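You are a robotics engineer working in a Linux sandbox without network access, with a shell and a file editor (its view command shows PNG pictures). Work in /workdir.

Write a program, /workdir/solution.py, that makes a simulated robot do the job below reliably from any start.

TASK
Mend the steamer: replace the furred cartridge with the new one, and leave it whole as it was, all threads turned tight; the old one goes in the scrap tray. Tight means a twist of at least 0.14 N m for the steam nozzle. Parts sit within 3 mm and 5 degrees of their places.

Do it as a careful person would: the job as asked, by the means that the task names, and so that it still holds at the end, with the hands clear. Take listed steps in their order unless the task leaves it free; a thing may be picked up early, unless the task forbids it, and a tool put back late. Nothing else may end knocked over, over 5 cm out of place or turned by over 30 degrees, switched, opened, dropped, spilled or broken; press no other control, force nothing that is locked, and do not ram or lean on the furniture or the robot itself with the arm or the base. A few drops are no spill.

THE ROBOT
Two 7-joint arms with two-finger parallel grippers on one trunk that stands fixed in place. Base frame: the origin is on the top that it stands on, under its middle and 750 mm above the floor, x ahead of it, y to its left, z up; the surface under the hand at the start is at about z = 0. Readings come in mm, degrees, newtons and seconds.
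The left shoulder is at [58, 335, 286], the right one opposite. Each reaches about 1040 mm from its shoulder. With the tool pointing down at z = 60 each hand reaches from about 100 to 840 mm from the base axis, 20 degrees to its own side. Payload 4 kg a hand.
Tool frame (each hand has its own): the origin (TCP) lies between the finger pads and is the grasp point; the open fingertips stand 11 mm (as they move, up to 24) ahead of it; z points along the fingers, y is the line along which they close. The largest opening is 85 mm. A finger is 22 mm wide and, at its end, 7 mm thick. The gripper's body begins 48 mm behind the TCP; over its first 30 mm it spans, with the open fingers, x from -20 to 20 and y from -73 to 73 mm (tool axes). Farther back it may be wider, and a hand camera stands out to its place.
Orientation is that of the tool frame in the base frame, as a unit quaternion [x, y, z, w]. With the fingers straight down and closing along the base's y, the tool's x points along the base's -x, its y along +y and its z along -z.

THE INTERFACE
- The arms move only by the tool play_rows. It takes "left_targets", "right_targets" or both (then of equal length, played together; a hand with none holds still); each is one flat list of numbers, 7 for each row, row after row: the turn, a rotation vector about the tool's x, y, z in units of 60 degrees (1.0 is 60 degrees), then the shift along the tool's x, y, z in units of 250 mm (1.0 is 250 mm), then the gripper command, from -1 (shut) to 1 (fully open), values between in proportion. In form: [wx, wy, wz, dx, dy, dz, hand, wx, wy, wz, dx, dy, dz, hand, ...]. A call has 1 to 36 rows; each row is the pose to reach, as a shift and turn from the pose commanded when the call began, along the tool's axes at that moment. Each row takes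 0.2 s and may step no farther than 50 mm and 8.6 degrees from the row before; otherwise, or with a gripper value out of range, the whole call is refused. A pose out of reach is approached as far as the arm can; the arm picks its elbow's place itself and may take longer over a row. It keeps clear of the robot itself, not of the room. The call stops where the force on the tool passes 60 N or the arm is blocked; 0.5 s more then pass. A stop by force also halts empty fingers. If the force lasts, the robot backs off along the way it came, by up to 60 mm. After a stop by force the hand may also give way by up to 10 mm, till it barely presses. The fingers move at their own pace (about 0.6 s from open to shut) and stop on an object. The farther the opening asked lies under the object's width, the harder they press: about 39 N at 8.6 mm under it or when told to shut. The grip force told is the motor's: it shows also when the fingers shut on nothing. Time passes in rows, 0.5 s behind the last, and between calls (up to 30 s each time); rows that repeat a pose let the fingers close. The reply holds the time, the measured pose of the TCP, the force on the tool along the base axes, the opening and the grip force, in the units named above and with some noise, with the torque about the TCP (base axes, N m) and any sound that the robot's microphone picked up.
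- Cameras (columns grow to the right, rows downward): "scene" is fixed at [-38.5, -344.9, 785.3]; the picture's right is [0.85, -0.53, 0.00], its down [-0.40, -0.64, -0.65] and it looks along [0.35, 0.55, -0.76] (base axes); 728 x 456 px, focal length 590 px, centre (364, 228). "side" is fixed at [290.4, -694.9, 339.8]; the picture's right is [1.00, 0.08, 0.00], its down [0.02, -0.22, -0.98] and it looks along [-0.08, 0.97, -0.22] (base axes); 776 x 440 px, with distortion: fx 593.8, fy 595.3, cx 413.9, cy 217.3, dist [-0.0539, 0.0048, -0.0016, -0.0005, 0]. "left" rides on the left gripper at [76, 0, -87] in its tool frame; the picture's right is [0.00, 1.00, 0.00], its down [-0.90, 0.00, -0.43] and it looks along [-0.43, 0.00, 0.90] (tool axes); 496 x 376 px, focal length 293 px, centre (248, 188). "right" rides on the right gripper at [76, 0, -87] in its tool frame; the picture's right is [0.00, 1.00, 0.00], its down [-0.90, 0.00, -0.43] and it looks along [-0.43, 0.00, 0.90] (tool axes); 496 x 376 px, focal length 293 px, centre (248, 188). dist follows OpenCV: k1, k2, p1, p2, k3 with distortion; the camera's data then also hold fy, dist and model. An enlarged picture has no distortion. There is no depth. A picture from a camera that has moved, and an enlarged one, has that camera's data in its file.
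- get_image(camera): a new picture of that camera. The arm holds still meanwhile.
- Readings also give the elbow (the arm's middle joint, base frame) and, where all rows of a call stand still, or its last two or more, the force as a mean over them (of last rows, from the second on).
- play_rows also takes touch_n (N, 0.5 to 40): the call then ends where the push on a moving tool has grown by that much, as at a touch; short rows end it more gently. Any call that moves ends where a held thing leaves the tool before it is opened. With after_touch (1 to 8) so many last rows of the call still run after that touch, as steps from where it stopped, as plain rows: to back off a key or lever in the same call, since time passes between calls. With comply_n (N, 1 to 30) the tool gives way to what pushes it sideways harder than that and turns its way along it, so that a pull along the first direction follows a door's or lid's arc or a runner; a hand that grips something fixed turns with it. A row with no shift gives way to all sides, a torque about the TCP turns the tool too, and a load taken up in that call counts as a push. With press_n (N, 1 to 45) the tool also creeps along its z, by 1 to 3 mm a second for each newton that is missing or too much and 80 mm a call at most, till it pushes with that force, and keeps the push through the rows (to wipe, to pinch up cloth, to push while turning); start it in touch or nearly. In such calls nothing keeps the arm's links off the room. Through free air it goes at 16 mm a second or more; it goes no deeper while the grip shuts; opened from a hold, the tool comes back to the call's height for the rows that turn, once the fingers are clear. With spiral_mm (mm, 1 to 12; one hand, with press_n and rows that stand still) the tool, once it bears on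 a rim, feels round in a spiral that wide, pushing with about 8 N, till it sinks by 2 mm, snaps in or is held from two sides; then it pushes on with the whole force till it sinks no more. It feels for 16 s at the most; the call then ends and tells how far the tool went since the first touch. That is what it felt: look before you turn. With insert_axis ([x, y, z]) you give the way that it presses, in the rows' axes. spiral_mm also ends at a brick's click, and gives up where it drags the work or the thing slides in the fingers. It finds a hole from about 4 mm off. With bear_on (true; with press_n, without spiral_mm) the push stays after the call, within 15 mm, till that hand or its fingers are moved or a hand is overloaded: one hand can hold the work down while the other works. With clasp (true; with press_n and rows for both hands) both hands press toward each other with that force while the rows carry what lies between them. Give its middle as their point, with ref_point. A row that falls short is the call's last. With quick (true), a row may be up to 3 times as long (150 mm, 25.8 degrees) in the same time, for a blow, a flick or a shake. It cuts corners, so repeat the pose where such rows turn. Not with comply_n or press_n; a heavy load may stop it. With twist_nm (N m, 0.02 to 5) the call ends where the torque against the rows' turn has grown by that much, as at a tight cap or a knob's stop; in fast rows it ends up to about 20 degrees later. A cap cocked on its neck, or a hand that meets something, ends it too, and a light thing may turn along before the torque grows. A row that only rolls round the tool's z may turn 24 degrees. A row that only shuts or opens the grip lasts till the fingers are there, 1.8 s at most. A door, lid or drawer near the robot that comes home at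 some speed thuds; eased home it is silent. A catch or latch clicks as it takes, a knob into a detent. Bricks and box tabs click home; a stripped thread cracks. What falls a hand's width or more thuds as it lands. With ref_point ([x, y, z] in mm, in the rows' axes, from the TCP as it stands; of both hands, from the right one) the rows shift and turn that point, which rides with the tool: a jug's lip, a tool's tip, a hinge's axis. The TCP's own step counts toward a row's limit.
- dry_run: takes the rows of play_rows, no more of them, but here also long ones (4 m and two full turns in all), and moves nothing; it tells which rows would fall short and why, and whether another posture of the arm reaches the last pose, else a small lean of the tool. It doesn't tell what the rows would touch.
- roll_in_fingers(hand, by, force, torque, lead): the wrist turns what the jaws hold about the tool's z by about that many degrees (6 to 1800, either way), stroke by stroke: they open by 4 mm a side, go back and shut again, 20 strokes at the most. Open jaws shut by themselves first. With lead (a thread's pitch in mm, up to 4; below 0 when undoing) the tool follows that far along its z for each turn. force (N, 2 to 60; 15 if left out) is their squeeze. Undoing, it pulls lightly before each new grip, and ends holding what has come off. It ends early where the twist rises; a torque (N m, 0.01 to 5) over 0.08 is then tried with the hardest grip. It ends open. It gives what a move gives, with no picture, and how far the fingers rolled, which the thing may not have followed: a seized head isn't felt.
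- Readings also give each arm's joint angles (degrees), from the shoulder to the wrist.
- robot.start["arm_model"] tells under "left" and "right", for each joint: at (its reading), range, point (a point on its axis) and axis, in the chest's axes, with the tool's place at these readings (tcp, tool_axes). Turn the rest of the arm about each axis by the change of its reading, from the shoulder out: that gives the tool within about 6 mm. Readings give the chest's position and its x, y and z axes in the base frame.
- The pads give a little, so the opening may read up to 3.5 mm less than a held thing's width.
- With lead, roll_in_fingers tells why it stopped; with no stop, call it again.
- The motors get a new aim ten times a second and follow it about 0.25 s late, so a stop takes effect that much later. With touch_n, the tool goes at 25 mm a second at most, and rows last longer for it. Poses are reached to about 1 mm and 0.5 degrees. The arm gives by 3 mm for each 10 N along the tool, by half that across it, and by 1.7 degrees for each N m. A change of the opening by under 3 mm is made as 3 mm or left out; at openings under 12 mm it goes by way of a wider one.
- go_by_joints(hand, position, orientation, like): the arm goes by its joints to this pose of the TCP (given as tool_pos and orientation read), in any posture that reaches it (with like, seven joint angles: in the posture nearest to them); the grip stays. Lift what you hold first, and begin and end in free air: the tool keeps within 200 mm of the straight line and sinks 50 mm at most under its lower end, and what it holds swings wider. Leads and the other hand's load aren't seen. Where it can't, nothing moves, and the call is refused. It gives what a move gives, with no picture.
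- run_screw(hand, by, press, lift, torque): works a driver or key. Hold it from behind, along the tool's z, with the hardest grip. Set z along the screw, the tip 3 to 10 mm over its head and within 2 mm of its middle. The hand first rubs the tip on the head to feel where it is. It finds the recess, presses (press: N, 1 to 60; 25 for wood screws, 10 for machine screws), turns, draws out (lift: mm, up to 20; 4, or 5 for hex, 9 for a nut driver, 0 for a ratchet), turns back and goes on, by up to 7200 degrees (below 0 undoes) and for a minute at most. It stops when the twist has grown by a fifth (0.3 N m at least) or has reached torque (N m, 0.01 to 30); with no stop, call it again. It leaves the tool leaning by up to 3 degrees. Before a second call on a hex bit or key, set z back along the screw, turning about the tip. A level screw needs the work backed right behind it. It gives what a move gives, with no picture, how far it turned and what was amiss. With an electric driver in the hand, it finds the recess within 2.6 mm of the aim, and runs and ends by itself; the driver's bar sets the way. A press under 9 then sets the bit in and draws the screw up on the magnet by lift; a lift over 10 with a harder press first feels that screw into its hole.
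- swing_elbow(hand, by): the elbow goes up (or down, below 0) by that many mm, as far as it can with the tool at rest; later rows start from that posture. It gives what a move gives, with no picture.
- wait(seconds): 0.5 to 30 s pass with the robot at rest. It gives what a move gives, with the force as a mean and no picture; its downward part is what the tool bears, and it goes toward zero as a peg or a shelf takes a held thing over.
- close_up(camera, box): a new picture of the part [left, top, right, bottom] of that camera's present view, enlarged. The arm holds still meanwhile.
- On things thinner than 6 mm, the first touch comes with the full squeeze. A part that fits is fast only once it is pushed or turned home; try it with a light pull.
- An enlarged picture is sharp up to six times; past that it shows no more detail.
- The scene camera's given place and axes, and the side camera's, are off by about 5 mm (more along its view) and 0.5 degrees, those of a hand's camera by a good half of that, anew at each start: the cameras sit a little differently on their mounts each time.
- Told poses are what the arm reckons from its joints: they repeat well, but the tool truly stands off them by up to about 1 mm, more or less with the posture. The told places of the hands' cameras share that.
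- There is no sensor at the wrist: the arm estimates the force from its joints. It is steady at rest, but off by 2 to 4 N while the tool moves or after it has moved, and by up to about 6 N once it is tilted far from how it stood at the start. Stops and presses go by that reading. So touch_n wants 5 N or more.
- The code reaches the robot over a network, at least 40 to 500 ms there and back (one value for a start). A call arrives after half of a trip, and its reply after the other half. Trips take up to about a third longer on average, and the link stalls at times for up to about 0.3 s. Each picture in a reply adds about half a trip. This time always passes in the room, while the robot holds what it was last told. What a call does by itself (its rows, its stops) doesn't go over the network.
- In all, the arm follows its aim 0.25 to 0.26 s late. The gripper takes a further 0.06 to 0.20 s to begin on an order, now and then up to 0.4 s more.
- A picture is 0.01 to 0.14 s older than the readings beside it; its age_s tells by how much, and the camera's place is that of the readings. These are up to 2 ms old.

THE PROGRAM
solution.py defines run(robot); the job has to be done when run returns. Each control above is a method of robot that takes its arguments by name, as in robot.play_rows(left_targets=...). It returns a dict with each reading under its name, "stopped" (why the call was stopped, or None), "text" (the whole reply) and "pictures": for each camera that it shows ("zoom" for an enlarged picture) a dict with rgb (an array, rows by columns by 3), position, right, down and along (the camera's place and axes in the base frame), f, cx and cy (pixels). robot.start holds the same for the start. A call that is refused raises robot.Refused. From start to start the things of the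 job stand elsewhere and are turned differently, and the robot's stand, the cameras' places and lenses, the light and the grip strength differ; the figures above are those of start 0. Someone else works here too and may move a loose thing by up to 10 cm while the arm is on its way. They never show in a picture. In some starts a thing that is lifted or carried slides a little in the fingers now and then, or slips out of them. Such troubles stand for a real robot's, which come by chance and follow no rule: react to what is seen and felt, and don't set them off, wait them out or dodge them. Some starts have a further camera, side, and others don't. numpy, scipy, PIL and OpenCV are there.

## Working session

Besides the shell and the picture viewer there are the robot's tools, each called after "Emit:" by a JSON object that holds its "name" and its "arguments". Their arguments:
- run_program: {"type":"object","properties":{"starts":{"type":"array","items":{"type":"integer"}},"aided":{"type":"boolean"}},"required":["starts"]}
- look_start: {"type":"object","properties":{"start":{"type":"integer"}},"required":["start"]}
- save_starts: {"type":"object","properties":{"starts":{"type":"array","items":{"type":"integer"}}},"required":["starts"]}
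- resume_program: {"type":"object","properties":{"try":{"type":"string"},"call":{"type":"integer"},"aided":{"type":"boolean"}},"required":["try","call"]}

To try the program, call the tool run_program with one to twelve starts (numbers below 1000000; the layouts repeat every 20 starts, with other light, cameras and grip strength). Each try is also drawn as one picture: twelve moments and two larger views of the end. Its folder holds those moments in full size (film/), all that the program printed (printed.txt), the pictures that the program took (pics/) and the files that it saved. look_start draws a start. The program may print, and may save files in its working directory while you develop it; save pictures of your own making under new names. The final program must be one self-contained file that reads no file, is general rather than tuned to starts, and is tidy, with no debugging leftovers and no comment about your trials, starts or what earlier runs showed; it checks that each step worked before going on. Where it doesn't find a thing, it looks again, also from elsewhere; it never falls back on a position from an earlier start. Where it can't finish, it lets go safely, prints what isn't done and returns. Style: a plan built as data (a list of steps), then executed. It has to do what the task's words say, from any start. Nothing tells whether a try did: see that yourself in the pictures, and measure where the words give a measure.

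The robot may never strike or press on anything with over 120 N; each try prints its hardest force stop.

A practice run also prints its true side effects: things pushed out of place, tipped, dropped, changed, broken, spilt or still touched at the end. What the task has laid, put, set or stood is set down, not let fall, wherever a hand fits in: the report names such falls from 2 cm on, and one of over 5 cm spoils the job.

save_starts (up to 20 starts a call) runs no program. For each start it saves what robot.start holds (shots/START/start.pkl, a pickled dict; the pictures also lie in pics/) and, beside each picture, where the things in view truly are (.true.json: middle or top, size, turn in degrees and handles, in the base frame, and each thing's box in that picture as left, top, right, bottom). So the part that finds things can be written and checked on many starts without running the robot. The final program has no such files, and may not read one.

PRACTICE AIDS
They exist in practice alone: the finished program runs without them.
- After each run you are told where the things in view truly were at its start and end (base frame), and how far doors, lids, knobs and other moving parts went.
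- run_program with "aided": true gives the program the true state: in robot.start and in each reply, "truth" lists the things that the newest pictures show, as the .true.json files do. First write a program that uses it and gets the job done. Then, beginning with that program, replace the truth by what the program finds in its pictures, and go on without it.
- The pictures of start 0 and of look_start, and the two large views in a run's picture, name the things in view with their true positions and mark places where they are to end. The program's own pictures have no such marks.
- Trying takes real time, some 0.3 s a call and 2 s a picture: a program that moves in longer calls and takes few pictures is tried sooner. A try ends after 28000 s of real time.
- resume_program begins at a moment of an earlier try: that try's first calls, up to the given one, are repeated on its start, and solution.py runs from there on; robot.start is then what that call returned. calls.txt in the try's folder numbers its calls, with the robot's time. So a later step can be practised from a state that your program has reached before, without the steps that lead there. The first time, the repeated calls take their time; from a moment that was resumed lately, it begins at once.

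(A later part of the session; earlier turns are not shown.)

Emit:
{"name": "run_program", "arguments": {"starts": [4,5,7,9,11,13,15,16,17,18,19], "aided": true}}

```text
start 4: the program ran to its end; ended at 820 s after 581 calls; force stops 0; side effects: none; picture: runs/019_start4/film.png
truly, at the start (base frame, mm): cap steamer middle [313.0, -14.0, 36.0], turned -54.0 degrees; new cartridge middle [256.0, 244.0, 43.0], turned 20.0 degrees; steam dome middle [313.0, -14.0, 105.0], turned -54.0 degrees; scrap tray top [368.0, 268.0, 4.0], turned -85.0 degrees; cap steamer leaflet middle [569.0, 14.0, 133.0], turned -88.0 degrees; box lid middle [263.0, 508.0, 100.0], turned -88.0 degrees; scrap tray middle [368.0, 268.0, 15.0], turned -85.0 degrees; baseball cap middle [294.0, 505.0, 74.0], its own corners [[165.0, 584.0, 38.0], [165.0, 441.0, 27.0], [373.0, 430.0, 60.0], [370.0, 566.0, 82.0]], 71% lying open; storage box middle [263.0, 508.0, 50.0], turned -88.0 degrees; baseball cap middle [272.0, 514.0, 49.0], its own corners [[123.0, 580.0, 15.0], [133.0, 430.0, 13.0], [343.0, 438.0, 15.0], [400.0, 607.0, 62.0]], 68% lying open; cartridge board middle [224.0, 216.0, 12.0], turned -93.0 degrees
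truly, at the end (base frame, mm): cap steamer middle [313.0, -14.0, 36.0], turned -54.0 degrees; new cartridge middle [313.0, -13.0, 62.0], turned -63.0 degrees; steam nozzle middle [171.0, 90.0, 26.0], turned -76.0 degrees; steam dome middle [370.0, -240.0, 53.0], turned -54.0 degrees; furred cartridge middle [368.0, 268.0, 39.0], turned -43.0 degrees; scrap tray top [368.0, 268.0, 4.0], turned -85.0 degrees; box lid middle [263.0, 508.0, 100.0], turned -88.0 degrees; lid of the empty box middle [495.0, -665.0, 100.0], turned -92.0 degrees; baseball cap middle [294.0, 505.0, 74.0], its own corners [[165.0, 584.0, 38.0], [165.0, 441.0, 27.0], [373.0, 430.0, 60.0], [370.0, 566.0, 82.0]], 71% lying open; storage box middle [263.0, 508.0, 50.0], turned -88.0 degrees; lint roller roll middle [222.0, -607.0, 26.0], turned to 0.0 degrees (shut 0.0, open 360.0); baseball cap middle [272.0, 514.0, 49.0], its own corners [[123.0, 580.0, 15.0], [133.0, 430.0, 13.0], [343.0, 438.0, 15.0], [400.0, 607.0, 62.0]], 68% lying open; lint roller middle [215.0, -658.0, 26.0], turned 82.0 degrees; empty storage box middle [495.0, -665.0, 50.0], turned -92.0 degrees; sponge middle [390.0, -485.0, 16.0]; cap brush middle [209.0, -428.0, 16.0], turned -62.0 degrees
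truly, parts that move: lint roller roll turns from 0 (shut) to 360 (open) degrees: 0 at the start, 0 to 0 on the way, 0 at the end
push the new cartridge home: the new cartridge is not in the neck
push the new cartridge home: the new cartridge is not in the neck
push the new cartridge home: the new cartridge is not in the neck
push the new cartridge home: the new cartridge is not in the neck
push the new cartridge home: the new cartridge is not in the neck
push the new cartridge home: the new cartridge is not in the neck
push the new cartridge home: the new cartridge is not in the neck
push the new cartridge home: the new cartridge is not in the neck
Not done: push the new cartridge home; screw the nozzle on tight; press the dome on; see that the old cartridge is still in the tray; take the hands away

start 5: the program ran to its end; ended at 685 s after 470 calls; force stops 0; side effects: none; picture: runs/019_start5/film.png
truly, at the start (base frame, mm): cap steamer middle [275.0, -15.0, 36.0], turned -49.0 degrees; new cartridge middle [226.0, 261.0, 43.0], turned -95.0 degrees; steam dome middle [275.0, -15.0, 105.0], turned -49.0 degrees; scrap tray top [356.0, 299.0, 4.0], turned -73.0 degrees; cap steamer leaflet middle [542.0, 64.0, 133.0], turned -90.0 degrees; scrap tray middle [356.0, 299.0, 15.0], turned -73.0 degrees; box lid middle [263.0, 558.0, 100.0], turned -88.0 degrees; spray bottle trigger middle [587.0, -401.0, 225.0], turned to -0.0 degrees (shut 0.0, open 20.0); cartridge board middle [189.0, 237.0, 12.0], turned -100.0 degrees; baseball cap middle [294.0, 555.0, 74.0], its own corners [[165.0, 634.0, 38.0], [165.0, 491.0, 27.0], [373.0, 480.0, 60.0], [370.0, 616.0, 82.0]], 71% lying open; storage box middle [263.0, 558.0, 50.0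], turned -88.0 degrees; baseball cap middle [272.0, 564.0, 49.0], its own corners [[123.0, 630.0, 15.0], [133.0, 480.0, 13.0], [343.0, 488.0, 15.0], [400.0, 657.0, 62.0]], 68% lying open
truly, at the end (base frame, mm): cap steamer middle [276.0, -15.0, 36.0], turned -49.0 degrees; new cartridge middle [115.0, 102.0, 17.0], turned 88.0 degrees; steam nozzle middle [382.0, 130.0, 26.0], turned -70.0 degrees; steam dome middle [351.0, -240.0, 53.0], turned -49.0 degrees; furred cartridge middle [357.0, 298.0, 39.0], turned -41.0 degrees; scrap tray top [357.0, 299.0, 4.0], turned -73.0 degrees; box lid middle [263.0, 558.0, 100.0], turned -88.0 degrees; lid of the empty box middle [495.0, -615.0, 100.0], turned -92.0 degrees; baseball cap middle [294.0, 555.0, 74.0], its own corners [[165.0, 634.0, 38.0], [165.0, 491.0, 27.0], [373.0, 480.0, 60.0], [370.0, 616.0, 82.0]], 71% lying open; storage box middle [263.0, 558.0, 50.0], turned -88.0 degrees; baseball cap middle [272.0, 564.0, 49.0], its own corners [[123.0, 630.0, 15.0], [133.0, 480.0, 13.0], [343.0, 488.0, 15.0], [400.0, 657.0, 62.0]], 68% lying open; spray bottle trigger middle [587.0, -401.0, 225.0], turned to -0.0 degrees (shut 0.0, open 20.0); lint roller middle [215.0, -608.0, 26.0], turned 82.0 degrees; lint roller roll middle [222.0, -557.0, 26.0], turned to 0.0 degrees (shut 0.0, open 360.0); empty storage box middle [495.0, -615.0, 50.0], turned -92.0 degrees; sponge middle [390.0, -435.0, 16.0]
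truly, parts that move: spray bottle trigger turns from 0 (shut) to 20 (open) degrees: -0 at the start, -0 to -0 on the way, -0 at the end; lint roller roll turns from 0 (shut) to 360 (open) degrees: 0 at the start, 0 to 0 on the way, 0 at the end
push the new cartridge home: the new cartridge has slipped out of the fingers
push the new cartridge home: the new cartridge is not in the neck
push the new cartridge home: the new cartridge does not stand where it was put
push the new cartridge home: the new cartridge is not in the neck
push the new cartridge home: the new cartridge is not in the neck
push the new cartridge home: the new cartridge is not in the neck
push the new cartridge home: the new cartridge is not in the neck
push the new cartridge home: the new cartridge has slipped out of the fingers
Not done: push the new cartridge home; screw the nozzle on tight; press the dome on; see that the old cartridge is still in the tray; take the hands away

start 7: the program ran to its end; ended at 839 s after 519 calls; force stops 0; side effects: none; picture: runs/019_start7/film.png
truly, at the start (base frame, mm): cap steamer middle [295.0, -56.0, 36.0], turned -73.0 degrees; new cartridge middle [192.0, 238.0, 43.0], turned 153.0 degrees; steam dome middle [295.0, -56.0, 105.0], turned -73.0 degrees; scrap tray top [377.0, 274.0, 4.0], turned -96.0 degrees; cap steamer leaflet middle [558.0, -30.0, 133.0], turned -96.0 degrees; scrap tray middle [377.0, 274.0, 15.0], turned -96.0 degrees; spray bottle trigger middle [587.0, -451.0, 225.0], turned to -0.0 degrees (shut 0.0, open 20.0); cartridge board middle [231.0, 222.0, 12.0], turned -64.0 degrees; box lid middle [263.0, 508.0, 100.0], turned -88.0 degrees; baseball cap middle [294.0, 505.0, 74.0], its own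 corners [[165.0, 584.0, 38.0], [165.0, 441.0, 27.0], [373.0, 430.0, 60.0], [370.0, 566.0, 82.0]], 71% lying open; storage box middle [263.0, 508.0, 50.0], turned -88.0 degrees
truly, at the end (base frame, mm): cap steamer middle [295.0, -56.0, 36.0], turned -73.0 degrees; new cartridge middle [296.0, -57.0, 62.0], turned 58.0 degrees; steam nozzle middle [359.0, 111.0, 26.0], turned -96.0 degrees; steam dome middle [272.0, -295.0, 53.0], turned -73.0 degrees; furred cartridge middle [377.0, 273.0, 39.0], turned -61.0 degrees; scrap tray top [377.0, 274.0, 4.0], turned -96.0 degrees; box lid middle [263.0, 508.0, 100.0], turned -88.0 degrees; lid of the empty box middle [495.0, -665.0, 100.0], turned -92.0 degrees; baseball cap middle [294.0, 505.0, 74.0], its own corners [[165.0, 584.0, 38.0], [165.0, 441.0, 27.0], [373.0, 430.0, 60.0], [370.0, 566.0, 82.0]], 71% lying open; spray bottle trigger middle [587.0, -451.0, 225.0], turned to -0.0 degrees (shut 0.0, open 20.0); storage box middle [263.0, 508.0, 50.0], turned -88.0 degrees; baseball cap middle [272.0, 514.0, 49.0], its own corners [[123.0, 580.0, 15.0], [133.0, 430.0, 13.0], [343.0, 438.0, 15.0], [400.0, 607.0, 62.0]], 68% lying open; lint roller roll middle [222.0, -607.0, 26.0], turned to 0.0 degrees (shut 0.0, open 360.0); lint roller middle [215.0, -658.0, 26.0], turned 82.0 degrees; empty storage box middle [495.0, -665.0, 50.0], turned -92.0 degrees; sponge middle [390.0, -485.0, 16.0]
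truly, parts that move: spray bottle trigger turns from 0 (shut) to 20 (open) degrees: -0 at the start, -0 to -0 on the way, -0 at the end; lint roller roll turns from 0 (shut) to 360 (open) degrees: 0 at the start, 0 to 0 on the way, 0 at the end
push the new cartridge home: the new cartridge is not in the neck
push the new cartridge home: the new cartridge is not in the neck
push the new cartridge home: the new cartridge is not in the neck
push the new cartridge home: the new cartridge is not in the neck
push the new cartridge home: no hand can get at the new cartridge
push the new cartridge home: the new cartridge is not in the neck
push the new cartridge home: the new cartridge is not in the neck
push the new cartridge home: the new cartridge is not in the neck
Not done: push the new cartridge home; screw the nozzle on tight; press the dome on; see that the old cartridge is still in the tray; take the hands away

start 9: the program ran to its end; ended at 835 s after 546 calls; force stops 0; side effects: none; picture: runs/019_start9/film.png
truly, at the start (base frame, mm): cap steamer middle [230.0, 21.0, 36.0], turned -131.0 degrees; new cartridge middle [184.0, 339.0, 43.0], turned 114.0 degrees; steam dome middle [230.0, 21.0, 105.0], turned -131.0 degrees; scrap tray top [356.0, 359.0, 4.0], turned -84.0 degrees; cap steamer leaflet middle [571.0, 150.0, 133.0], turned -86.0 degrees; scrap tray middle [356.0, 359.0, 15.0], turned -84.0 degrees; box lid middle [263.0, 608.0, 100.0], turned -88.0 degrees; cartridge board middle [225.0, 320.0, 12.0], turned -76.0 degrees; baseball cap middle [294.0, 605.0, 74.0], its own corners [[165.0, 684.0, 38.0], [165.0, 541.0, 27.0], [373.0, 530.0, 60.0], [370.0, 666.0, 82.0]], 71% lying open; storage box middle [263.0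, 608.0, 50.0], turned -88.0 degrees; baseball cap middle [272.0, 614.0, 49.0], its own corners [[123.0, 680.0, 15.0], [133.0, 530.0, 13.0], [343.0, 538.0, 15.0], [400.0, 707.0, 62.0]], 68% lying open; baseball cap middle [269.0, 614.0, 46.0], its own corners [[133.0, 686.0, 6.0], [139.0, 532.0, 6.0], [347.0, 553.0, 14.0], [348.0, 689.0, 16.0]], 70% lying open
truly, at the end (base frame, mm): cap steamer middle [230.0, 21.0, 36.0], turned -131.0 degrees; new cartridge middle [230.0, 22.0, 62.0], turned 99.0 degrees; steam nozzle middle [310.0, 181.0, 26.0], turned -154.0 degrees; steam dome middle [340.0, -190.0, 53.0], turned -131.0 degrees; furred cartridge middle [357.0, 357.0, 39.0], turned -65.0 degrees; scrap tray top [356.0, 359.0, 4.0], turned -84.0 degrees; box lid middle [263.0, 608.0, 100.0], turned -88.0 degrees; baseball cap middle [294.0, 605.0, 74.0], its own corners [[165.0, 684.0, 38.0], [165.0, 541.0, 27.0], [373.0, 530.0, 60.0], [370.0, 666.0, 82.0]], 71% lying open; lid of the empty box middle [495.0, -565.0, 100.0], turned -92.0 degrees; storage box middle [263.0, 608.0, 50.0], turned -88.0 degrees; baseball cap middle [272.0, 614.0, 49.0], its own corners [[123.0, 680.0, 15.0], [133.0, 530.0, 13.0], [343.0, 538.0, 15.0], [400.0, 707.0, 62.0]], 68% lying open; baseball cap middle [269.0, 614.0, 46.0], its own corners [[133.0, 686.0, 6.0], [139.0, 532.0, 6.0], [347.0, 553.0, 14.0], [348.0, 689.0, 16.0]], 70% lying open; lint roller middle [215.0, -558.0, 26.0], turned 82.0 degrees; empty storage box middle [495.0, -565.0, 50.0], turned -92.0 degrees; lint roller roll middle [222.0, -507.0, 26.0], turned to 0.0 degrees (shut 0.0, open 360.0); spray bottle trigger middle [587.0, -351.0, 225.0], turned to -0.0 degrees (shut 0.0, open 20.0)
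truly, parts that move: spray bottle trigger turns from 0 (shut) to 20 (open) degrees: -0 at the start, -0 to -0 on the way, -0 at the end; lint roller roll turns from 0 (shut) to 360 (open) degrees: 0 at the start, 0 to 0 on the way, 0 at the end
push the new cartridge home: something is in the way of the right arm
push the new cartridge home: the new cartridge is not in the neck
push the new cartridge home: the new cartridge is not in the neck
push the new cartridge home: the new cartridge is not in the neck
push the new cartridge home: the new cartridge is not in the neck
push the new cartridge home: the new cartridge is not in the neck
push the new cartridge home: the new cartridge is not in the neck
push the new cartridge home: the new cartridge is not in the neck
Not done: push the new cartridge home; screw the nozzle on tight; press the dome on; see that the old cartridge is still in the tray; take the hands away

start 11: the program ran to its end; ended at 112 s after 67 calls; force stops 0; side effects: none; picture: runs/019_start11/film.png
truly, at the start (base frame, mm): cap steamer middle [268.0, -17.0, 36.0], turned -86.0 degrees; new cartridge middle [247.0, 246.0, 43.0], turned -82.0 degrees; steam dome middle [268.0, -17.0, 105.0], turned -86.0 degrees; scrap tray top [377.0, 283.0, 4.0], turned -76.0 degrees; box lid middle [263.0, 508.0, 100.0], turned -88.0 degrees; cap steamer leaflet middle [568.0, 9.0, 133.0], turned -92.0 degrees; scrap tray middle [377.0, 283.0, 15.0], turned -76.0 degrees; baseball cap middle [294.0, 505.0, 74.0], its own corners [[165.0, 584.0, 38.0], [165.0, 441.0, 27.0], [373.0, 430.0, 60.0], [370.0, 566.0, 82.0]], 71% lying open; storage box middle [263.0, 508.0, 50.0], turned -88.0 degrees; baseball cap middle [272.0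, 514.0, 49.0], its own corners [[123.0, 580.0, 15.0], [133.0, 430.0, 13.0], [343.0, 438.0, 15.0], [400.0, 607.0, 62.0]], 68% lying open; cartridge board middle [247.0, 246.0, 12.0], turned -82.0 degrees; baseball cap middle [269.0, 514.0, 46.0], its own corners [[133.0, 586.0, 6.0], [139.0, 432.0, 6.0], [347.0, 453.0, 14.0], [348.0, 589.0, 16.0]], 70% lying open
truly, at the end (base frame, mm): cap steamer middle [268.0, -17.0, 36.0], turned -86.0 degrees; new cartridge middle [247.0, 246.0, 43.0], turned -82.0 degrees; steam dome middle [268.0, -17.0, 105.0], turned -86.0 degrees; scrap tray top [377.0, 283.0, 4.0], turned -76.0 degrees; box lid middle [263.0, 508.0, 100.0], turned -88.0 degrees; lid of the empty box middle [495.0, -665.0, 100.0], turned -92.0 degrees; baseball cap middle [294.0, 505.0, 74.0], its own corners [[165.0, 584.0, 38.0], [165.0, 441.0, 27.0], [373.0, 430.0, 60.0], [370.0, 566.0, 82.0]], 71% lying open; spray bottle trigger middle [587.0, -451.0, 225.0], turned to -0.0 degrees (shut 0.0, open 20.0); storage box middle [263.0, 508.0, 50.0], turned -88.0 degrees; lint roller roll middle [222.0, -607.0, 26.0], turned to 0.0 degrees (shut 0.0, open 360.0); baseball cap middle [272.0, 514.0, 49.0], its own corners [[123.0, 580.0, 15.0], [133.0, 430.0, 13.0], [343.0, 438.0, 15.0], [400.0, 607.0, 62.0]], 68% lying open; lint roller middle [215.0, -658.0, 26.0], turned 82.0 degrees; baseball cap middle [269.0, 514.0, 46.0], its own corners [[133.0, 586.0, 6.0], [139.0, 432.0, 6.0], [347.0, 453.0, 14.0], [348.0, 589.0, 16.0]], 70% lying open; empty storage box middle [495.0, -665.0, 50.0], turned -92.0 degrees; sponge middle [390.0, -485.0, 16.0]; cap brush middle [209.0, -428.0, 16.0], turned -62.0 degrees
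truly, parts that move: spray bottle trigger turns from 0 (shut) to 20 (open) degrees: -0 at the start, -0 to -0 on the way, -0 at the end; lint roller roll turns from 0 (shut) to 360 (open) degrees: 0 at the start, 0 to 0 on the way, 0 at the end
true up the left camera: something is in the way of the left arm
true up the left camera: something is in the way of the left arm
true up the left camera: something is in the way of the left arm
true up the left camera: something is in the way of the left arm
true up the left camera: something is in the way of the left arm
true up the left camera: something is in the way of the left arm
true up the left camera: something is in the way of the left arm
true up the left camera: something is in the way of the left arm
Not done: true up the left camera; true up the right camera; look over the table; set the dome aside; unscrew the nozzle; set the nozzle aside; put the old cartridge in the scrap tray; push the new cartridge home; screw the nozzle on tight; press the dome on; see that the old cartridge is still in the tray; take the hands away

start 13: the program ran to its end; ended at 781 s after 546 calls; force stops 0; side effects: none; picture: runs/019_start13/film.png
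truly, at the start (base frame, mm): cap steamer middle [216.0, -55.0, 36.0], turned -101.0 degrees; new cartridge middle [201.0, 205.0, 43.0], turned 21.0 degrees; steam dome middle [216.0, -55.0, 105.0], turned -101.0 degrees; scrap tray top [358.0, 294.0, 4.0], turned -95.0 degrees; cap steamer leaflet middle [550.0, 30.0, 133.0], turned -94.0 degrees; scrap tray middle [358.0, 294.0, 15.0], turned -95.0 degrees; cartridge board middle [234.0, 230.0, 12.0], turned -82.0 degrees; box lid middle [263.0, 508.0, 100.0], turned -88.0 degrees; spray bottle trigger middle [587.0, -451.0, 225.0], turned to -0.0 degrees (shut 0.0, open 20.0); baseball cap middle [294.0, 505.0, 74.0], its own corners [[165.0, 584.0, 38.0], [165.0, 441.0, 27.0], [373.0, 430.0, 60.0], [370.0, 566.0, 82.0]], 71% lying open; storage box middle [263.0, 508.0, 50.0], turned -88.0 degrees
truly, at the end (base frame, mm): cap steamer middle [216.0, -55.0, 36.0], turned -101.0 degrees; new cartridge middle [217.0, -55.0, 64.0], turned -54.0 degrees; steam nozzle middle [380.0, 70.0, 26.0], turned -124.0 degrees; steam dome middle [331.0, -320.0, 53.0], turned -101.0 degrees; furred cartridge middle [358.0, 294.0, 39.0], turned -98.0 degrees; scrap tray top [358.0, 294.0, 4.0], turned -95.0 degrees; box lid middle [263.0, 508.0, 100.0], turned -88.0 degrees; lid of the empty box middle [495.0, -665.0, 100.0], turned -92.0 degrees; baseball cap middle [294.0, 505.0, 74.0], its own corners [[165.0, 584.0, 38.0], [165.0, 441.0, 27.0], [373.0, 430.0, 60.0], [370.0, 566.0, 82.0]], 71% lying open; spray bottle trigger middle [587.0, -451.0, 225.0], turned to -0.0 degrees (shut 0.0, open 20.0); storage box middle [263.0, 508.0, 50.0], turned -88.0 degrees; lint roller roll middle [222.0, -607.0, 26.0], turned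 to 0.0 degrees (shut 0.0, open 360.0); baseball cap middle [272.0, 514.0, 49.0], its own corners [[123.0, 580.0, 15.0], [133.0, 430.0, 13.0], [343.0, 438.0, 15.0], [400.0, 607.0, 62.0]], 68% lying open; lint roller middle [215.0, -658.0, 26.0], turned 82.0 degrees; empty storage box middle [495.0, -665.0, 50.0], turned -92.0 degrees; sponge middle [390.0, -485.0, 16.0]
truly, parts that move: spray bottle trigger turns from 0 (shut) to 20 (open) degrees: -0 at the start, -0 to -0 on the way, -0 at the end; lint roller roll turns from 0 (shut) to 360 (open) degrees: 0 at the start, 0 to 0 on the way, 0 at the end
push the new cartridge home: the new cartridge is not in the neck
push the new cartridge home: the new cartridge is not in the neck
push the new cartridge home: the new cartridge is not in the neck
push the new cartridge home: the new cartridge is not in the neck
push the new cartridge home: the new cartridge has been moved
push the new cartridge home: the new cartridge does not stay where it was seen
push the new cartridge home: the new cartridge is not in the neck
push the new cartridge home: the new cartridge is not in the neck
Not done: push the new cartridge home; screw the nozzle on tight; press the dome on; see that the old cartridge is still in the tray; take the hands away

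start 15: the program ran to its end; ended at 894 s after 548 calls; force stops 0; side effects: none; picture: runs/019_start15/film.png
truly, at the start (base frame, mm): cap steamer middle [250.0, -19.0, 36.0], turned -52.0 degrees; new cartridge middle [169.0, 238.0, 35.0], turned -91.0 degrees; steam dome middle [250.0, -19.0, 105.0], turned -52.0 degrees; scrap tray top [349.0, 267.0, 4.0], turned -82.0 degrees; cap steamer leaflet middle [555.0, 10.0, 133.0], turned -92.0 degrees; scrap tray middle [349.0, 267.0, 15.0], turned -82.0 degrees; box lid middle [263.0, 508.0, 100.0], turned -88.0 degrees; baseball cap middle [294.0, 505.0, 74.0], its own corners [[165.0, 584.0, 38.0], [165.0, 441.0, 27.0], [373.0, 430.0, 60.0], [370.0, 566.0, 82.0]], 71% lying open; cartridge board middle [230.0, 206.0, 12.0], turned -98.0 degrees; storage box middle [263.0, 508.0, 50.0], turned -88.0 degrees; spray bottle trigger middle [587.0, -451.0, 225.0], turned to -0.0 degrees (shut 0.0, open 20.0); baseball cap middle [272.0, 514.0, 49.0], its own corners [[123.0, 580.0, 15.0], [133.0, 430.0, 13.0], [343.0, 438.0, 15.0], [400.0, 607.0, 62.0]], 68% lying open
truly, at the end (base frame, mm): cap steamer middle [250.0, -19.0, 36.0], turned -53.0 degrees; new cartridge middle [250.0, -19.0, 63.0], turned 145.0 degrees; steam nozzle middle [390.0, 91.0, 26.0], turned -76.0 degrees; steam dome middle [360.0, -260.0, 53.0], turned -52.0 degrees; furred cartridge middle [351.0, 267.0, 39.0], turned -48.0 degrees; scrap tray top [349.0, 267.0, 4.0], turned -82.0 degrees; box lid middle [263.0, 508.0, 100.0], turned -88.0 degrees; lid of the empty box middle [495.0, -665.0, 100.0], turned -92.0 degrees; baseball cap middle [294.0, 505.0, 74.0], its own corners [[165.0, 584.0, 38.0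], [165.0, 441.0, 27.0], [373.0, 430.0, 60.0], [370.0, 566.0, 82.0]], 71% lying open; spray bottle trigger middle [587.0, -451.0, 225.0], turned to -0.0 degrees (shut 0.0, open 20.0); storage box middle [263.0, 508.0, 50.0], turned -88.0 degrees; baseball cap middle [272.0, 514.0, 49.0], its own corners [[123.0, 580.0, 15.0], [133.0, 430.0, 13.0], [343.0, 438.0, 15.0], [400.0, 607.0, 62.0]], 68% lying open; lint roller roll middle [222.0, -607.0, 26.0], turned to 0.0 degrees (shut 0.0, open 360.0); lint roller middle [215.0, -658.0, 26.0], turned 82.0 degrees; empty storage box middle [495.0, -665.0, 50.0], turned -92.0 degrees; sponge middle [390.0, -485.0, 16.0]
truly, parts that move: spray bottle trigger turns from 0 (shut) to 20 (open) degrees: -0 at the start, -0 to -0 on the way, -0 at the end; lint roller roll turns from 0 (shut) to 360 (open) degrees: 0 at the start, 0 to 0 on the way, 0 at the end
push the new cartridge home: the new cartridge is not in the neck
push the new cartridge home: the new cartridge is not in the neck
push the new cartridge home: the new cartridge is not in the neck
push the new cartridge home: the new cartridge does not stay where it was seen
push the new cartridge home: the new cartridge is not in the neck
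push the new cartridge home: the new cartridge is not in the neck
push the new cartridge home: the new cartridge is not in the neck
push the new cartridge home: the new cartridge is not in the neck
Not done: push the new cartridge home; screw the nozzle on tight; press the dome on; see that the old cartridge is still in the tray; take the hands away

start 16: the program ran to its end; ended at 665 s after 359 calls; force stops 0; side effects: none; picture: runs/019_start16/film.png
truly, at the start (base frame, mm): cap steamer middle [291.0, -40.0, 36.0], turned -88.0 degrees; new cartridge middle [237.0, 292.0, 17.0], turned 169.0 degrees; steam dome middle [291.0, -40.0, 105.0], turned -88.0 degrees; scrap tray top [346.0, 290.0, 4.0], turned -78.0 degrees; cap steamer leaflet middle [546.0, 98.0, 133.0], turned -95.0 degrees; scrap tray middle [346.0, 290.0, 15.0], turned -78.0 degrees; box lid middle [263.0, 508.0, 100.0], turned -88.0 degrees; baseball cap middle [294.0, 505.0, 74.0], its own corners [[165.0, 584.0, 38.0], [165.0, 441.0, 27.0], [373.0, 430.0, 60.0], [370.0, 566.0, 82.0]], 71% lying open; storage box middle [263.0, 508.0, 50.0], turned -88.0 degrees; cartridge board middle [201.0, 190.0, 12.0], turned -99.0 degrees; spray bottle middle [600.0, -485.0, 135.0], turned -70.0 degrees; baseball cap middle [272.0, 514.0, 49.0], its own corners [[123.0, 580.0, 15.0], [133.0, 430.0, 13.0], [343.0, 438.0, 15.0], [400.0, 607.0, 62.0]], 68% lying open; sponge middle [390.0, -485.0, 16.0]
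truly, at the end (base frame, mm): cap steamer middle [291.0, -40.0, 36.0], turned -88.0 degrees; new cartridge middle [291.0, -41.0, 62.0], turned -20.0 degrees; steam dome middle [291.0, -40.0, 105.0], turned -88.0 degrees; furred cartridge middle [346.0, 291.0, 39.0], turned -74.0 degrees; scrap tray top [346.0, 290.0, 4.0], turned -78.0 degrees; box lid middle [263.0, 508.0, 100.0], turned -88.0 degrees; lid of the empty box middle [495.0, -665.0, 100.0], turned -92.0 degrees; baseball cap middle [294.0, 505.0, 74.0], its own corners [[165.0, 584.0, 38.0], [165.0, 441.0, 27.0], [373.0, 430.0, 60.0], [370.0, 566.0, 82.0]], 71% lying open; storage box middle [263.0, 508.0, 50.0], turned -88.0 degrees; lint roller roll middle [222.0, -607.0, 26.0], turned to 0.0 degrees (shut 0.0, open 360.0); baseball cap middle [272.0, 514.0, 49.0], its own corners [[123.0, 580.0, 15.0], [133.0, 430.0, 13.0], [343.0, 438.0, 15.0], [400.0, 607.0, 62.0]], 68% lying open; lint roller middle [215.0, -658.0, 26.0], turned 82.0 degrees; empty storage box middle [495.0, -665.0, 50.0], turned -92.0 degrees; sponge middle [390.0, -485.0, 16.0]; cap brush middle [209.0, -428.0, 16.0], turned -62.0 degrees; spray bottle middle [600.0, -485.0, 135.0], turned -70.0 degrees
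truly, parts that move: lint roller roll turns from 0 (shut) to 360 (open) degrees: 0 at the start, 0 to 0 on the way, 0 at the end
push the new cartridge home: the new cartridge is not in the neck
The steamer is mended.

start 17: the program ran to its end; ended at 837 s after 596 calls; force stops 0; side effects: none; picture: runs/019_start17/film.png
truly, at the start (base frame, mm): cap steamer middle [281.0, -43.0, 36.0], turned -149.0 degrees; new cartridge middle [264.0, 249.0, 43.0], turned -88.0 degrees; steam dome middle [281.0, -43.0, 105.0], turned -149.0 degrees; scrap tray top [370.0, 255.0, 4.0], turned -97.0 degrees; cap steamer leaflet middle [547.0, 1.0, 133.0], turned -88.0 degrees; scrap tray middle [370.0, 255.0, 15.0], turned -97.0 degrees; cartridge board middle [226.0, 229.0, 12.0], turned -107.0 degrees; box lid middle [263.0, 508.0, 100.0], turned -88.0 degrees; baseball cap middle [294.0, 505.0, 74.0], its own corners [[165.0, 584.0, 38.0], [165.0, 441.0, 27.0], [373.0, 430.0, 60.0], [370.0, 566.0, 82.0]], 71% lying open; storage box middle [263.0, 508.0, 50.0], turned -88.0 degrees; baseball cap middle [272.0, 514.0, 49.0], its own corners [[123.0, 580.0, 15.0], [133.0, 430.0, 13.0], [343.0, 438.0, 15.0], [400.0, 607.0, 62.0]], 68% lying open
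truly, at the end (base frame, mm): cap steamer middle [281.0, -43.0, 36.0], turned -149.0 degrees; new cartridge middle [282.0, -43.0, 63.0], turned -148.0 degrees; steam nozzle middle [170.0, 101.0, 26.0], turned -170.0 degrees; steam dome middle [320.0, -270.0, 53.0], turned -149.0 degrees; furred cartridge middle [370.0, 255.0, 39.0], turned -141.0 degrees; scrap tray top [370.0, 255.0, 4.0], turned -97.0 degrees; box lid middle [263.0, 508.0, 100.0], turned -88.0 degrees; lid of the empty box middle [495.0, -665.0, 100.0], turned -92.0 degrees; baseball cap middle [294.0, 505.0, 74.0], its own corners [[165.0, 584.0, 38.0], [165.0, 441.0, 27.0], [373.0, 430.0, 60.0], [370.0, 566.0, 82.0]], 71% lying open; storage box middle [263.0, 508.0, 50.0], turned -88.0 degrees; baseball cap middle [272.0, 514.0, 49.0], its own corners [[123.0, 580.0, 15.0], [133.0, 430.0, 13.0], [343.0, 438.0, 15.0], [400.0, 607.0, 62.0]], 68% lying open; lint roller roll middle [222.0, -607.0, 26.0], turned to 0.0 degrees (shut 0.0, open 360.0); lint roller middle [215.0, -658.0, 26.0], turned 82.0 degrees; empty storage box middle [495.0, -665.0, 50.0], turned -92.0 degrees; sponge middle [390.0, -485.0, 16.0]; cap brush middle [209.0, -428.0, 16.0], turned -62.0 degrees
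truly, parts that move: lint roller roll turns from 0 (shut) to 360 (open) degrees: 0 at the start, 0 to 0 on the way, 0 at the end
push the new cartridge home: the new cartridge is not in the neck
push the new cartridge home: the new cartridge is not in the neck
push the new cartridge home: the new cartridge sits askew in the fingers
push the new cartridge home: the new cartridge is not in the neck
push the new cartridge home: the new cartridge sits askew in the fingers
push the new cartridge home: the new cartridge sits askew in the fingers
push the new cartridge home: the new cartridge is not in the neck
push the new cartridge home: the new cartridge is not in the neck
Not done: push the new cartridge home; screw the nozzle on tight; press the dome on; see that the old cartridge is still in the tray; take the hands away

start 18: the program ran to its end; ended at 798 s after 519 calls; force stops 0; side effects: none; picture: runs/019_start18/film.png
truly, at the start (base frame, mm): cap steamer middle [245.0, -17.0, 36.0], turned -77.0 degrees; new cartridge middle [254.0, 120.0, 17.0], turned 38.0 degrees; steam dome middle [245.0, -17.0, 105.0], turned -77.0 degrees; scrap tray top [307.0, 303.0, 4.0], turned -73.0 degrees; cap steamer leaflet middle [569.0, -20.0, 133.0], turned -95.0 degrees; box lid middle [263.0, 508.0, 100.0], turned -88.0 degrees; baseball cap middle [294.0, 505.0, 74.0], its own corners [[165.0, 584.0, 38.0], [165.0, 441.0, 27.0], [373.0, 430.0, 60.0], [370.0, 566.0, 82.0]], 71% lying open; scrap tray middle [307.0, 303.0, 15.0], turned -73.0 degrees; storage box middle [263.0, 508.0, 50.0], turned -88.0 degrees; baseball cap middle [272.0, 514.0, 49.0], its own corners [[123.0, 580.0, 15.0], [133.0, 430.0, 13.0], [343.0, 438.0,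 15.0], [400.0, 607.0, 62.0]], 68% lying open; baseball cap middle [269.0, 514.0, 46.0], its own corners [[133.0, 586.0, 6.0], [139.0, 432.0, 6.0], [347.0, 453.0, 14.0], [348.0, 589.0, 16.0]], 70% lying open; spray bottle trigger middle [587.0, -451.0, 225.0], turned to -0.0 degrees (shut 0.0, open 20.0)
truly, at the end (base frame, mm): cap steamer middle [244.0, -17.0, 36.0], turned -77.0 degrees; new cartridge middle [408.0, -31.0, 17.0], turned 5.0 degrees; steam nozzle middle [401.0, 70.0, 26.0], turned -100.0 degrees; steam dome middle [330.0, -300.0, 53.0], turned -77.0 degrees; furred cartridge middle [309.0, 304.0, 39.0], turned -67.0 degrees; scrap tray top [307.0, 303.0, 4.0], turned -73.0 degrees; box lid middle [263.0, 508.0, 100.0], turned -88.0 degrees; lid of the empty box middle [495.0, -665.0, 100.0], turned -92.0 degrees; baseball cap middle [294.0, 505.0, 74.0], its own corners [[165.0, 584.0, 38.0], [165.0, 441.0, 27.0], [373.0, 430.0, 60.0], [370.0, 566.0, 82.0]], 71% lying open; spray bottle trigger middle [587.0, -451.0, 225.0], turned to -0.0 degrees (shut 0.0, open 20.0); storage box middle [263.0, 508.0, 50.0], turned -88.0 degrees; baseball cap middle [272.0, 514.0, 49.0], its own corners [[123.0, 580.0, 15.0], [133.0, 430.0, 13.0], [343.0, 438.0, 15.0], [400.0, 607.0, 62.0]], 68% lying open; lint roller roll middle [222.0, -607.0, 26.0], turned to 0.0 degrees (shut 0.0, open 360.0); baseball cap middle [269.0, 514.0, 46.0], its own corners [[133.0, 586.0, 6.0], [139.0, 432.0, 6.0], [347.0, 453.0, 14.0], [348.0, 589.0, 16.0]], 70% lying open; lint roller middle [215.0, -658.0, 26.0], turned 82.0 degrees; empty storage box middle [495.0, -665.0, 50.0], turned -92.0 degrees
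truly, parts that move: spray bottle trigger turns from 0 (shut) to 20 (open) degrees: -0 at the start, -0 to -0 on the way, -0 at the end; lint roller roll turns from 0 (shut) to 360 (open) degrees: 0 at the start, 0 to 0 on the way, 0 at the end
push the new cartridge home: the new cartridge is not in the neck
push the new cartridge home: the new cartridge is not in the neck
push the new cartridge home: the new cartridge is not in the neck
push the new cartridge home: the new cartridge does not stay where it was seen
push the new cartridge home: the new cartridge is not in the neck
push the new cartridge home: the new cartridge is not in the neck
push the new cartridge home: no hand can get at the new cartridge
push the new cartridge home: the fingers shut to 0 mm, not on the new cartridge
Not done: push the new cartridge home; screw the nozzle on tight; press the dome on; see that the old cartridge is still in the tray; take the hands away

start 19: the program ran to its end; ended at 820 s after 544 calls; force stops 0; side effects: none; picture: runs/019_start19/film.png
truly, at the start (base frame, mm): cap steamer middle [233.0, -83.0, 36.0], turned -70.0 degrees; new cartridge middle [227.0, 298.0, 17.0], turned -3.0 degrees; steam dome middle [233.0, -83.0, 105.0], turned -70.0 degrees; scrap tray top [340.0, 298.0, 4.0], turned -86.0 degrees; spray bottle trigger middle [587.0, -451.0, 225.0], turned to -0.0 degrees (shut 0.0, open 20.0); cap steamer leaflet middle [543.0, -15.0, 133.0], turned -90.0 degrees; scrap tray middle [340.0, 298.0, 15.0], turned -86.0 degrees; spray bottle middle [600.0, -485.0, 135.0], turned -70.0 degrees; cartridge board middle [204.0, 207.0, 12.0], turned -94.0 degrees; sponge middle [390.0, -485.0, 16.0]; box lid middle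 [263.0, 508.0, 100.0], turned -88.0 degrees; baseball cap middle [294.0, 505.0, 74.0], its own corners [[165.0, 584.0, 38.0], [165.0, 441.0, 27.0], [373.0, 430.0, 60.0], [370.0, 566.0, 82.0]], 71% lying open; storage box middle [263.0, 508.0, 50.0], turned -88.0 degrees; cap brush middle [209.0, -428.0, 16.0], turned -62.0 degrees; baseball cap middle [272.0, 514.0, 49.0], its own corners [[123.0, 580.0, 15.0], [133.0, 430.0, 13.0], [343.0, 438.0, 15.0], [400.0, 607.0, 62.0]], 68% lying open; baseball cap middle [269.0, 514.0, 46.0], its own corners [[133.0, 586.0, 6.0], [139.0, 432.0, 6.0], [347.0, 453.0, 14.0], [348.0, 589.0, 16.0]], 70% lying open
truly, at the end (base frame, mm): cap steamer middle [235.0, -85.0, 36.0], turned -70.0 degrees; new cartridge middle [234.0, -85.0, 62.0], turned 85.0 degrees; steam nozzle middle [339.0, 61.0, 26.0], turned -93.0 degrees; steam dome middle [320.0, -290.0, 53.0], turned -70.0 degrees; furred cartridge middle [341.0, 299.0, 39.0], turned -59.0 degrees; scrap tray top [340.0, 298.0, 4.0], turned -86.0 degrees; box lid middle [263.0, 508.0, 100.0], turned -88.0 degrees; lid of the empty box middle [495.0, -665.0, 100.0], turned -92.0 degrees; baseball cap middle [294.0, 505.0, 74.0], its own corners [[165.0, 584.0, 38.0], [165.0, 441.0, 27.0], [373.0, 430.0, 60.0], [370.0, 566.0, 82.0]], 71% lying open; spray bottle trigger middle [587.0, -451.0, 225.0], turned to -0.0 degrees (shut 0.0, open 20.0); storage box middle [263.0, 508.0, 50.0], turned -88.0 degrees; baseball cap middle [272.0, 514.0, 49.0], its own corners [[123.0, 580.0, 15.0], [133.0, 430.0, 13.0], [343.0, 438.0, 15.0], [400.0, 607.0, 62.0]], 68% lying open; lint roller roll middle [222.0, -607.0, 26.0], turned to 0.0 degrees (shut 0.0, open 360.0); baseball cap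 middle [269.0, 514.0, 46.0], its own corners [[133.0, 586.0, 6.0], [139.0, 432.0, 6.0], [347.0, 453.0, 14.0], [348.0, 589.0, 16.0]], 70% lying open; lint roller middle [215.0, -658.0, 26.0], turned 82.0 degrees; empty storage box middle [495.0, -665.0, 50.0], turned -92.0 degrees
truly, parts that move: spray bottle trigger turns from 0 (shut) to 20 (open) degrees: -0 at the start, -0 to -0 on the way, -0 at the end; lint roller roll turns from 0 (shut) to 360 (open) degrees: 0 at the start, 0 to 0 on the way, 0 at the end
push the new cartridge home: the new cartridge is not in the neck
push the new cartridge home: the new cartridge is not in the neck
push the new cartridge home: the new cartridge is not in the neck
push the new cartridge home: the new cartridge is not in the neck
push the new cartridge home: the new cartridge is not in the neck
push the new cartridge home: the new cartridge sits askew in the fingers
push the new cartridge home: the new cartridge has slipped out of the fingers
draw back: the right arm was stopped: stopped in row 1 (left hand): the held thing left the tool; the commanded pose is now the measured one
push the new cartridge home: the new cartridge is not in the neck
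Not done: push the new cartridge home; screw the nozzle on tight; press the dome on; see that the old cartridge is still in the tray; take the hands away
```

```bash
cd /workdir && ls && ls dev && ls runs 2>/dev/null | tail -20; wc -l dev/p*.py; cat dev/lg.sh
```

```text
dev
pics
runs
shots
solution.py
start0
build.sh
devtail.py
ed.py
lg.sh
mk.sh
mont.py
off.py
p1_geometry.py
p2_view.py
p2_vision.py
p3_find.py
p4_arm.py
p5_job.py
pr.sh
sm.py
t1.py
t2.py
t3.py
t30.py
t31.py
t32.py
t4.py
t5.py
t6.py
t7.py
t8.py
t9.py
tw.py
x9.py
xlib.py
017_start2
017_start3
017_start4
017_start5
017_start6
017_start7
017_start8
017_start9
018_start9
019_start11
019_start13
019_start15
019_start16
019_start17
019_start18
019_start19
019_start4
019_start5
019_start7
019_start9
  119 dev/p1_geometry.py
  152 dev/p2_view.py
  178 dev/p2_vision.py
  201 dev/p3_find.py
  266 dev/p4_arm.py
  715 dev/p5_job.py
 1631 total
#!/bin/bash
# lg.sh RUN [from [to [width]]]: the log without routine moves
f=/workdir/runs/$1/log.txt
awk -v a=${2:-0} -v b=${3:-99999} '/^#[0-9]/{n=substr($1,2)+0} n>=a&&n<=b' $f | grep -v "^  dry.*every row\| pic " | sed -e "s/the commanded pose[^']*//; s/the force on the tool changed by as much as was asked/TOUCH/; s/stopped in row \([0-9]*\) ([a-z]* hand)/row\1/; s/  */ /g; s/[a-z_>]*>\([a-z_]*>[a-z_]*\) /\1 /" | cut -c1-${4:-230}
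```

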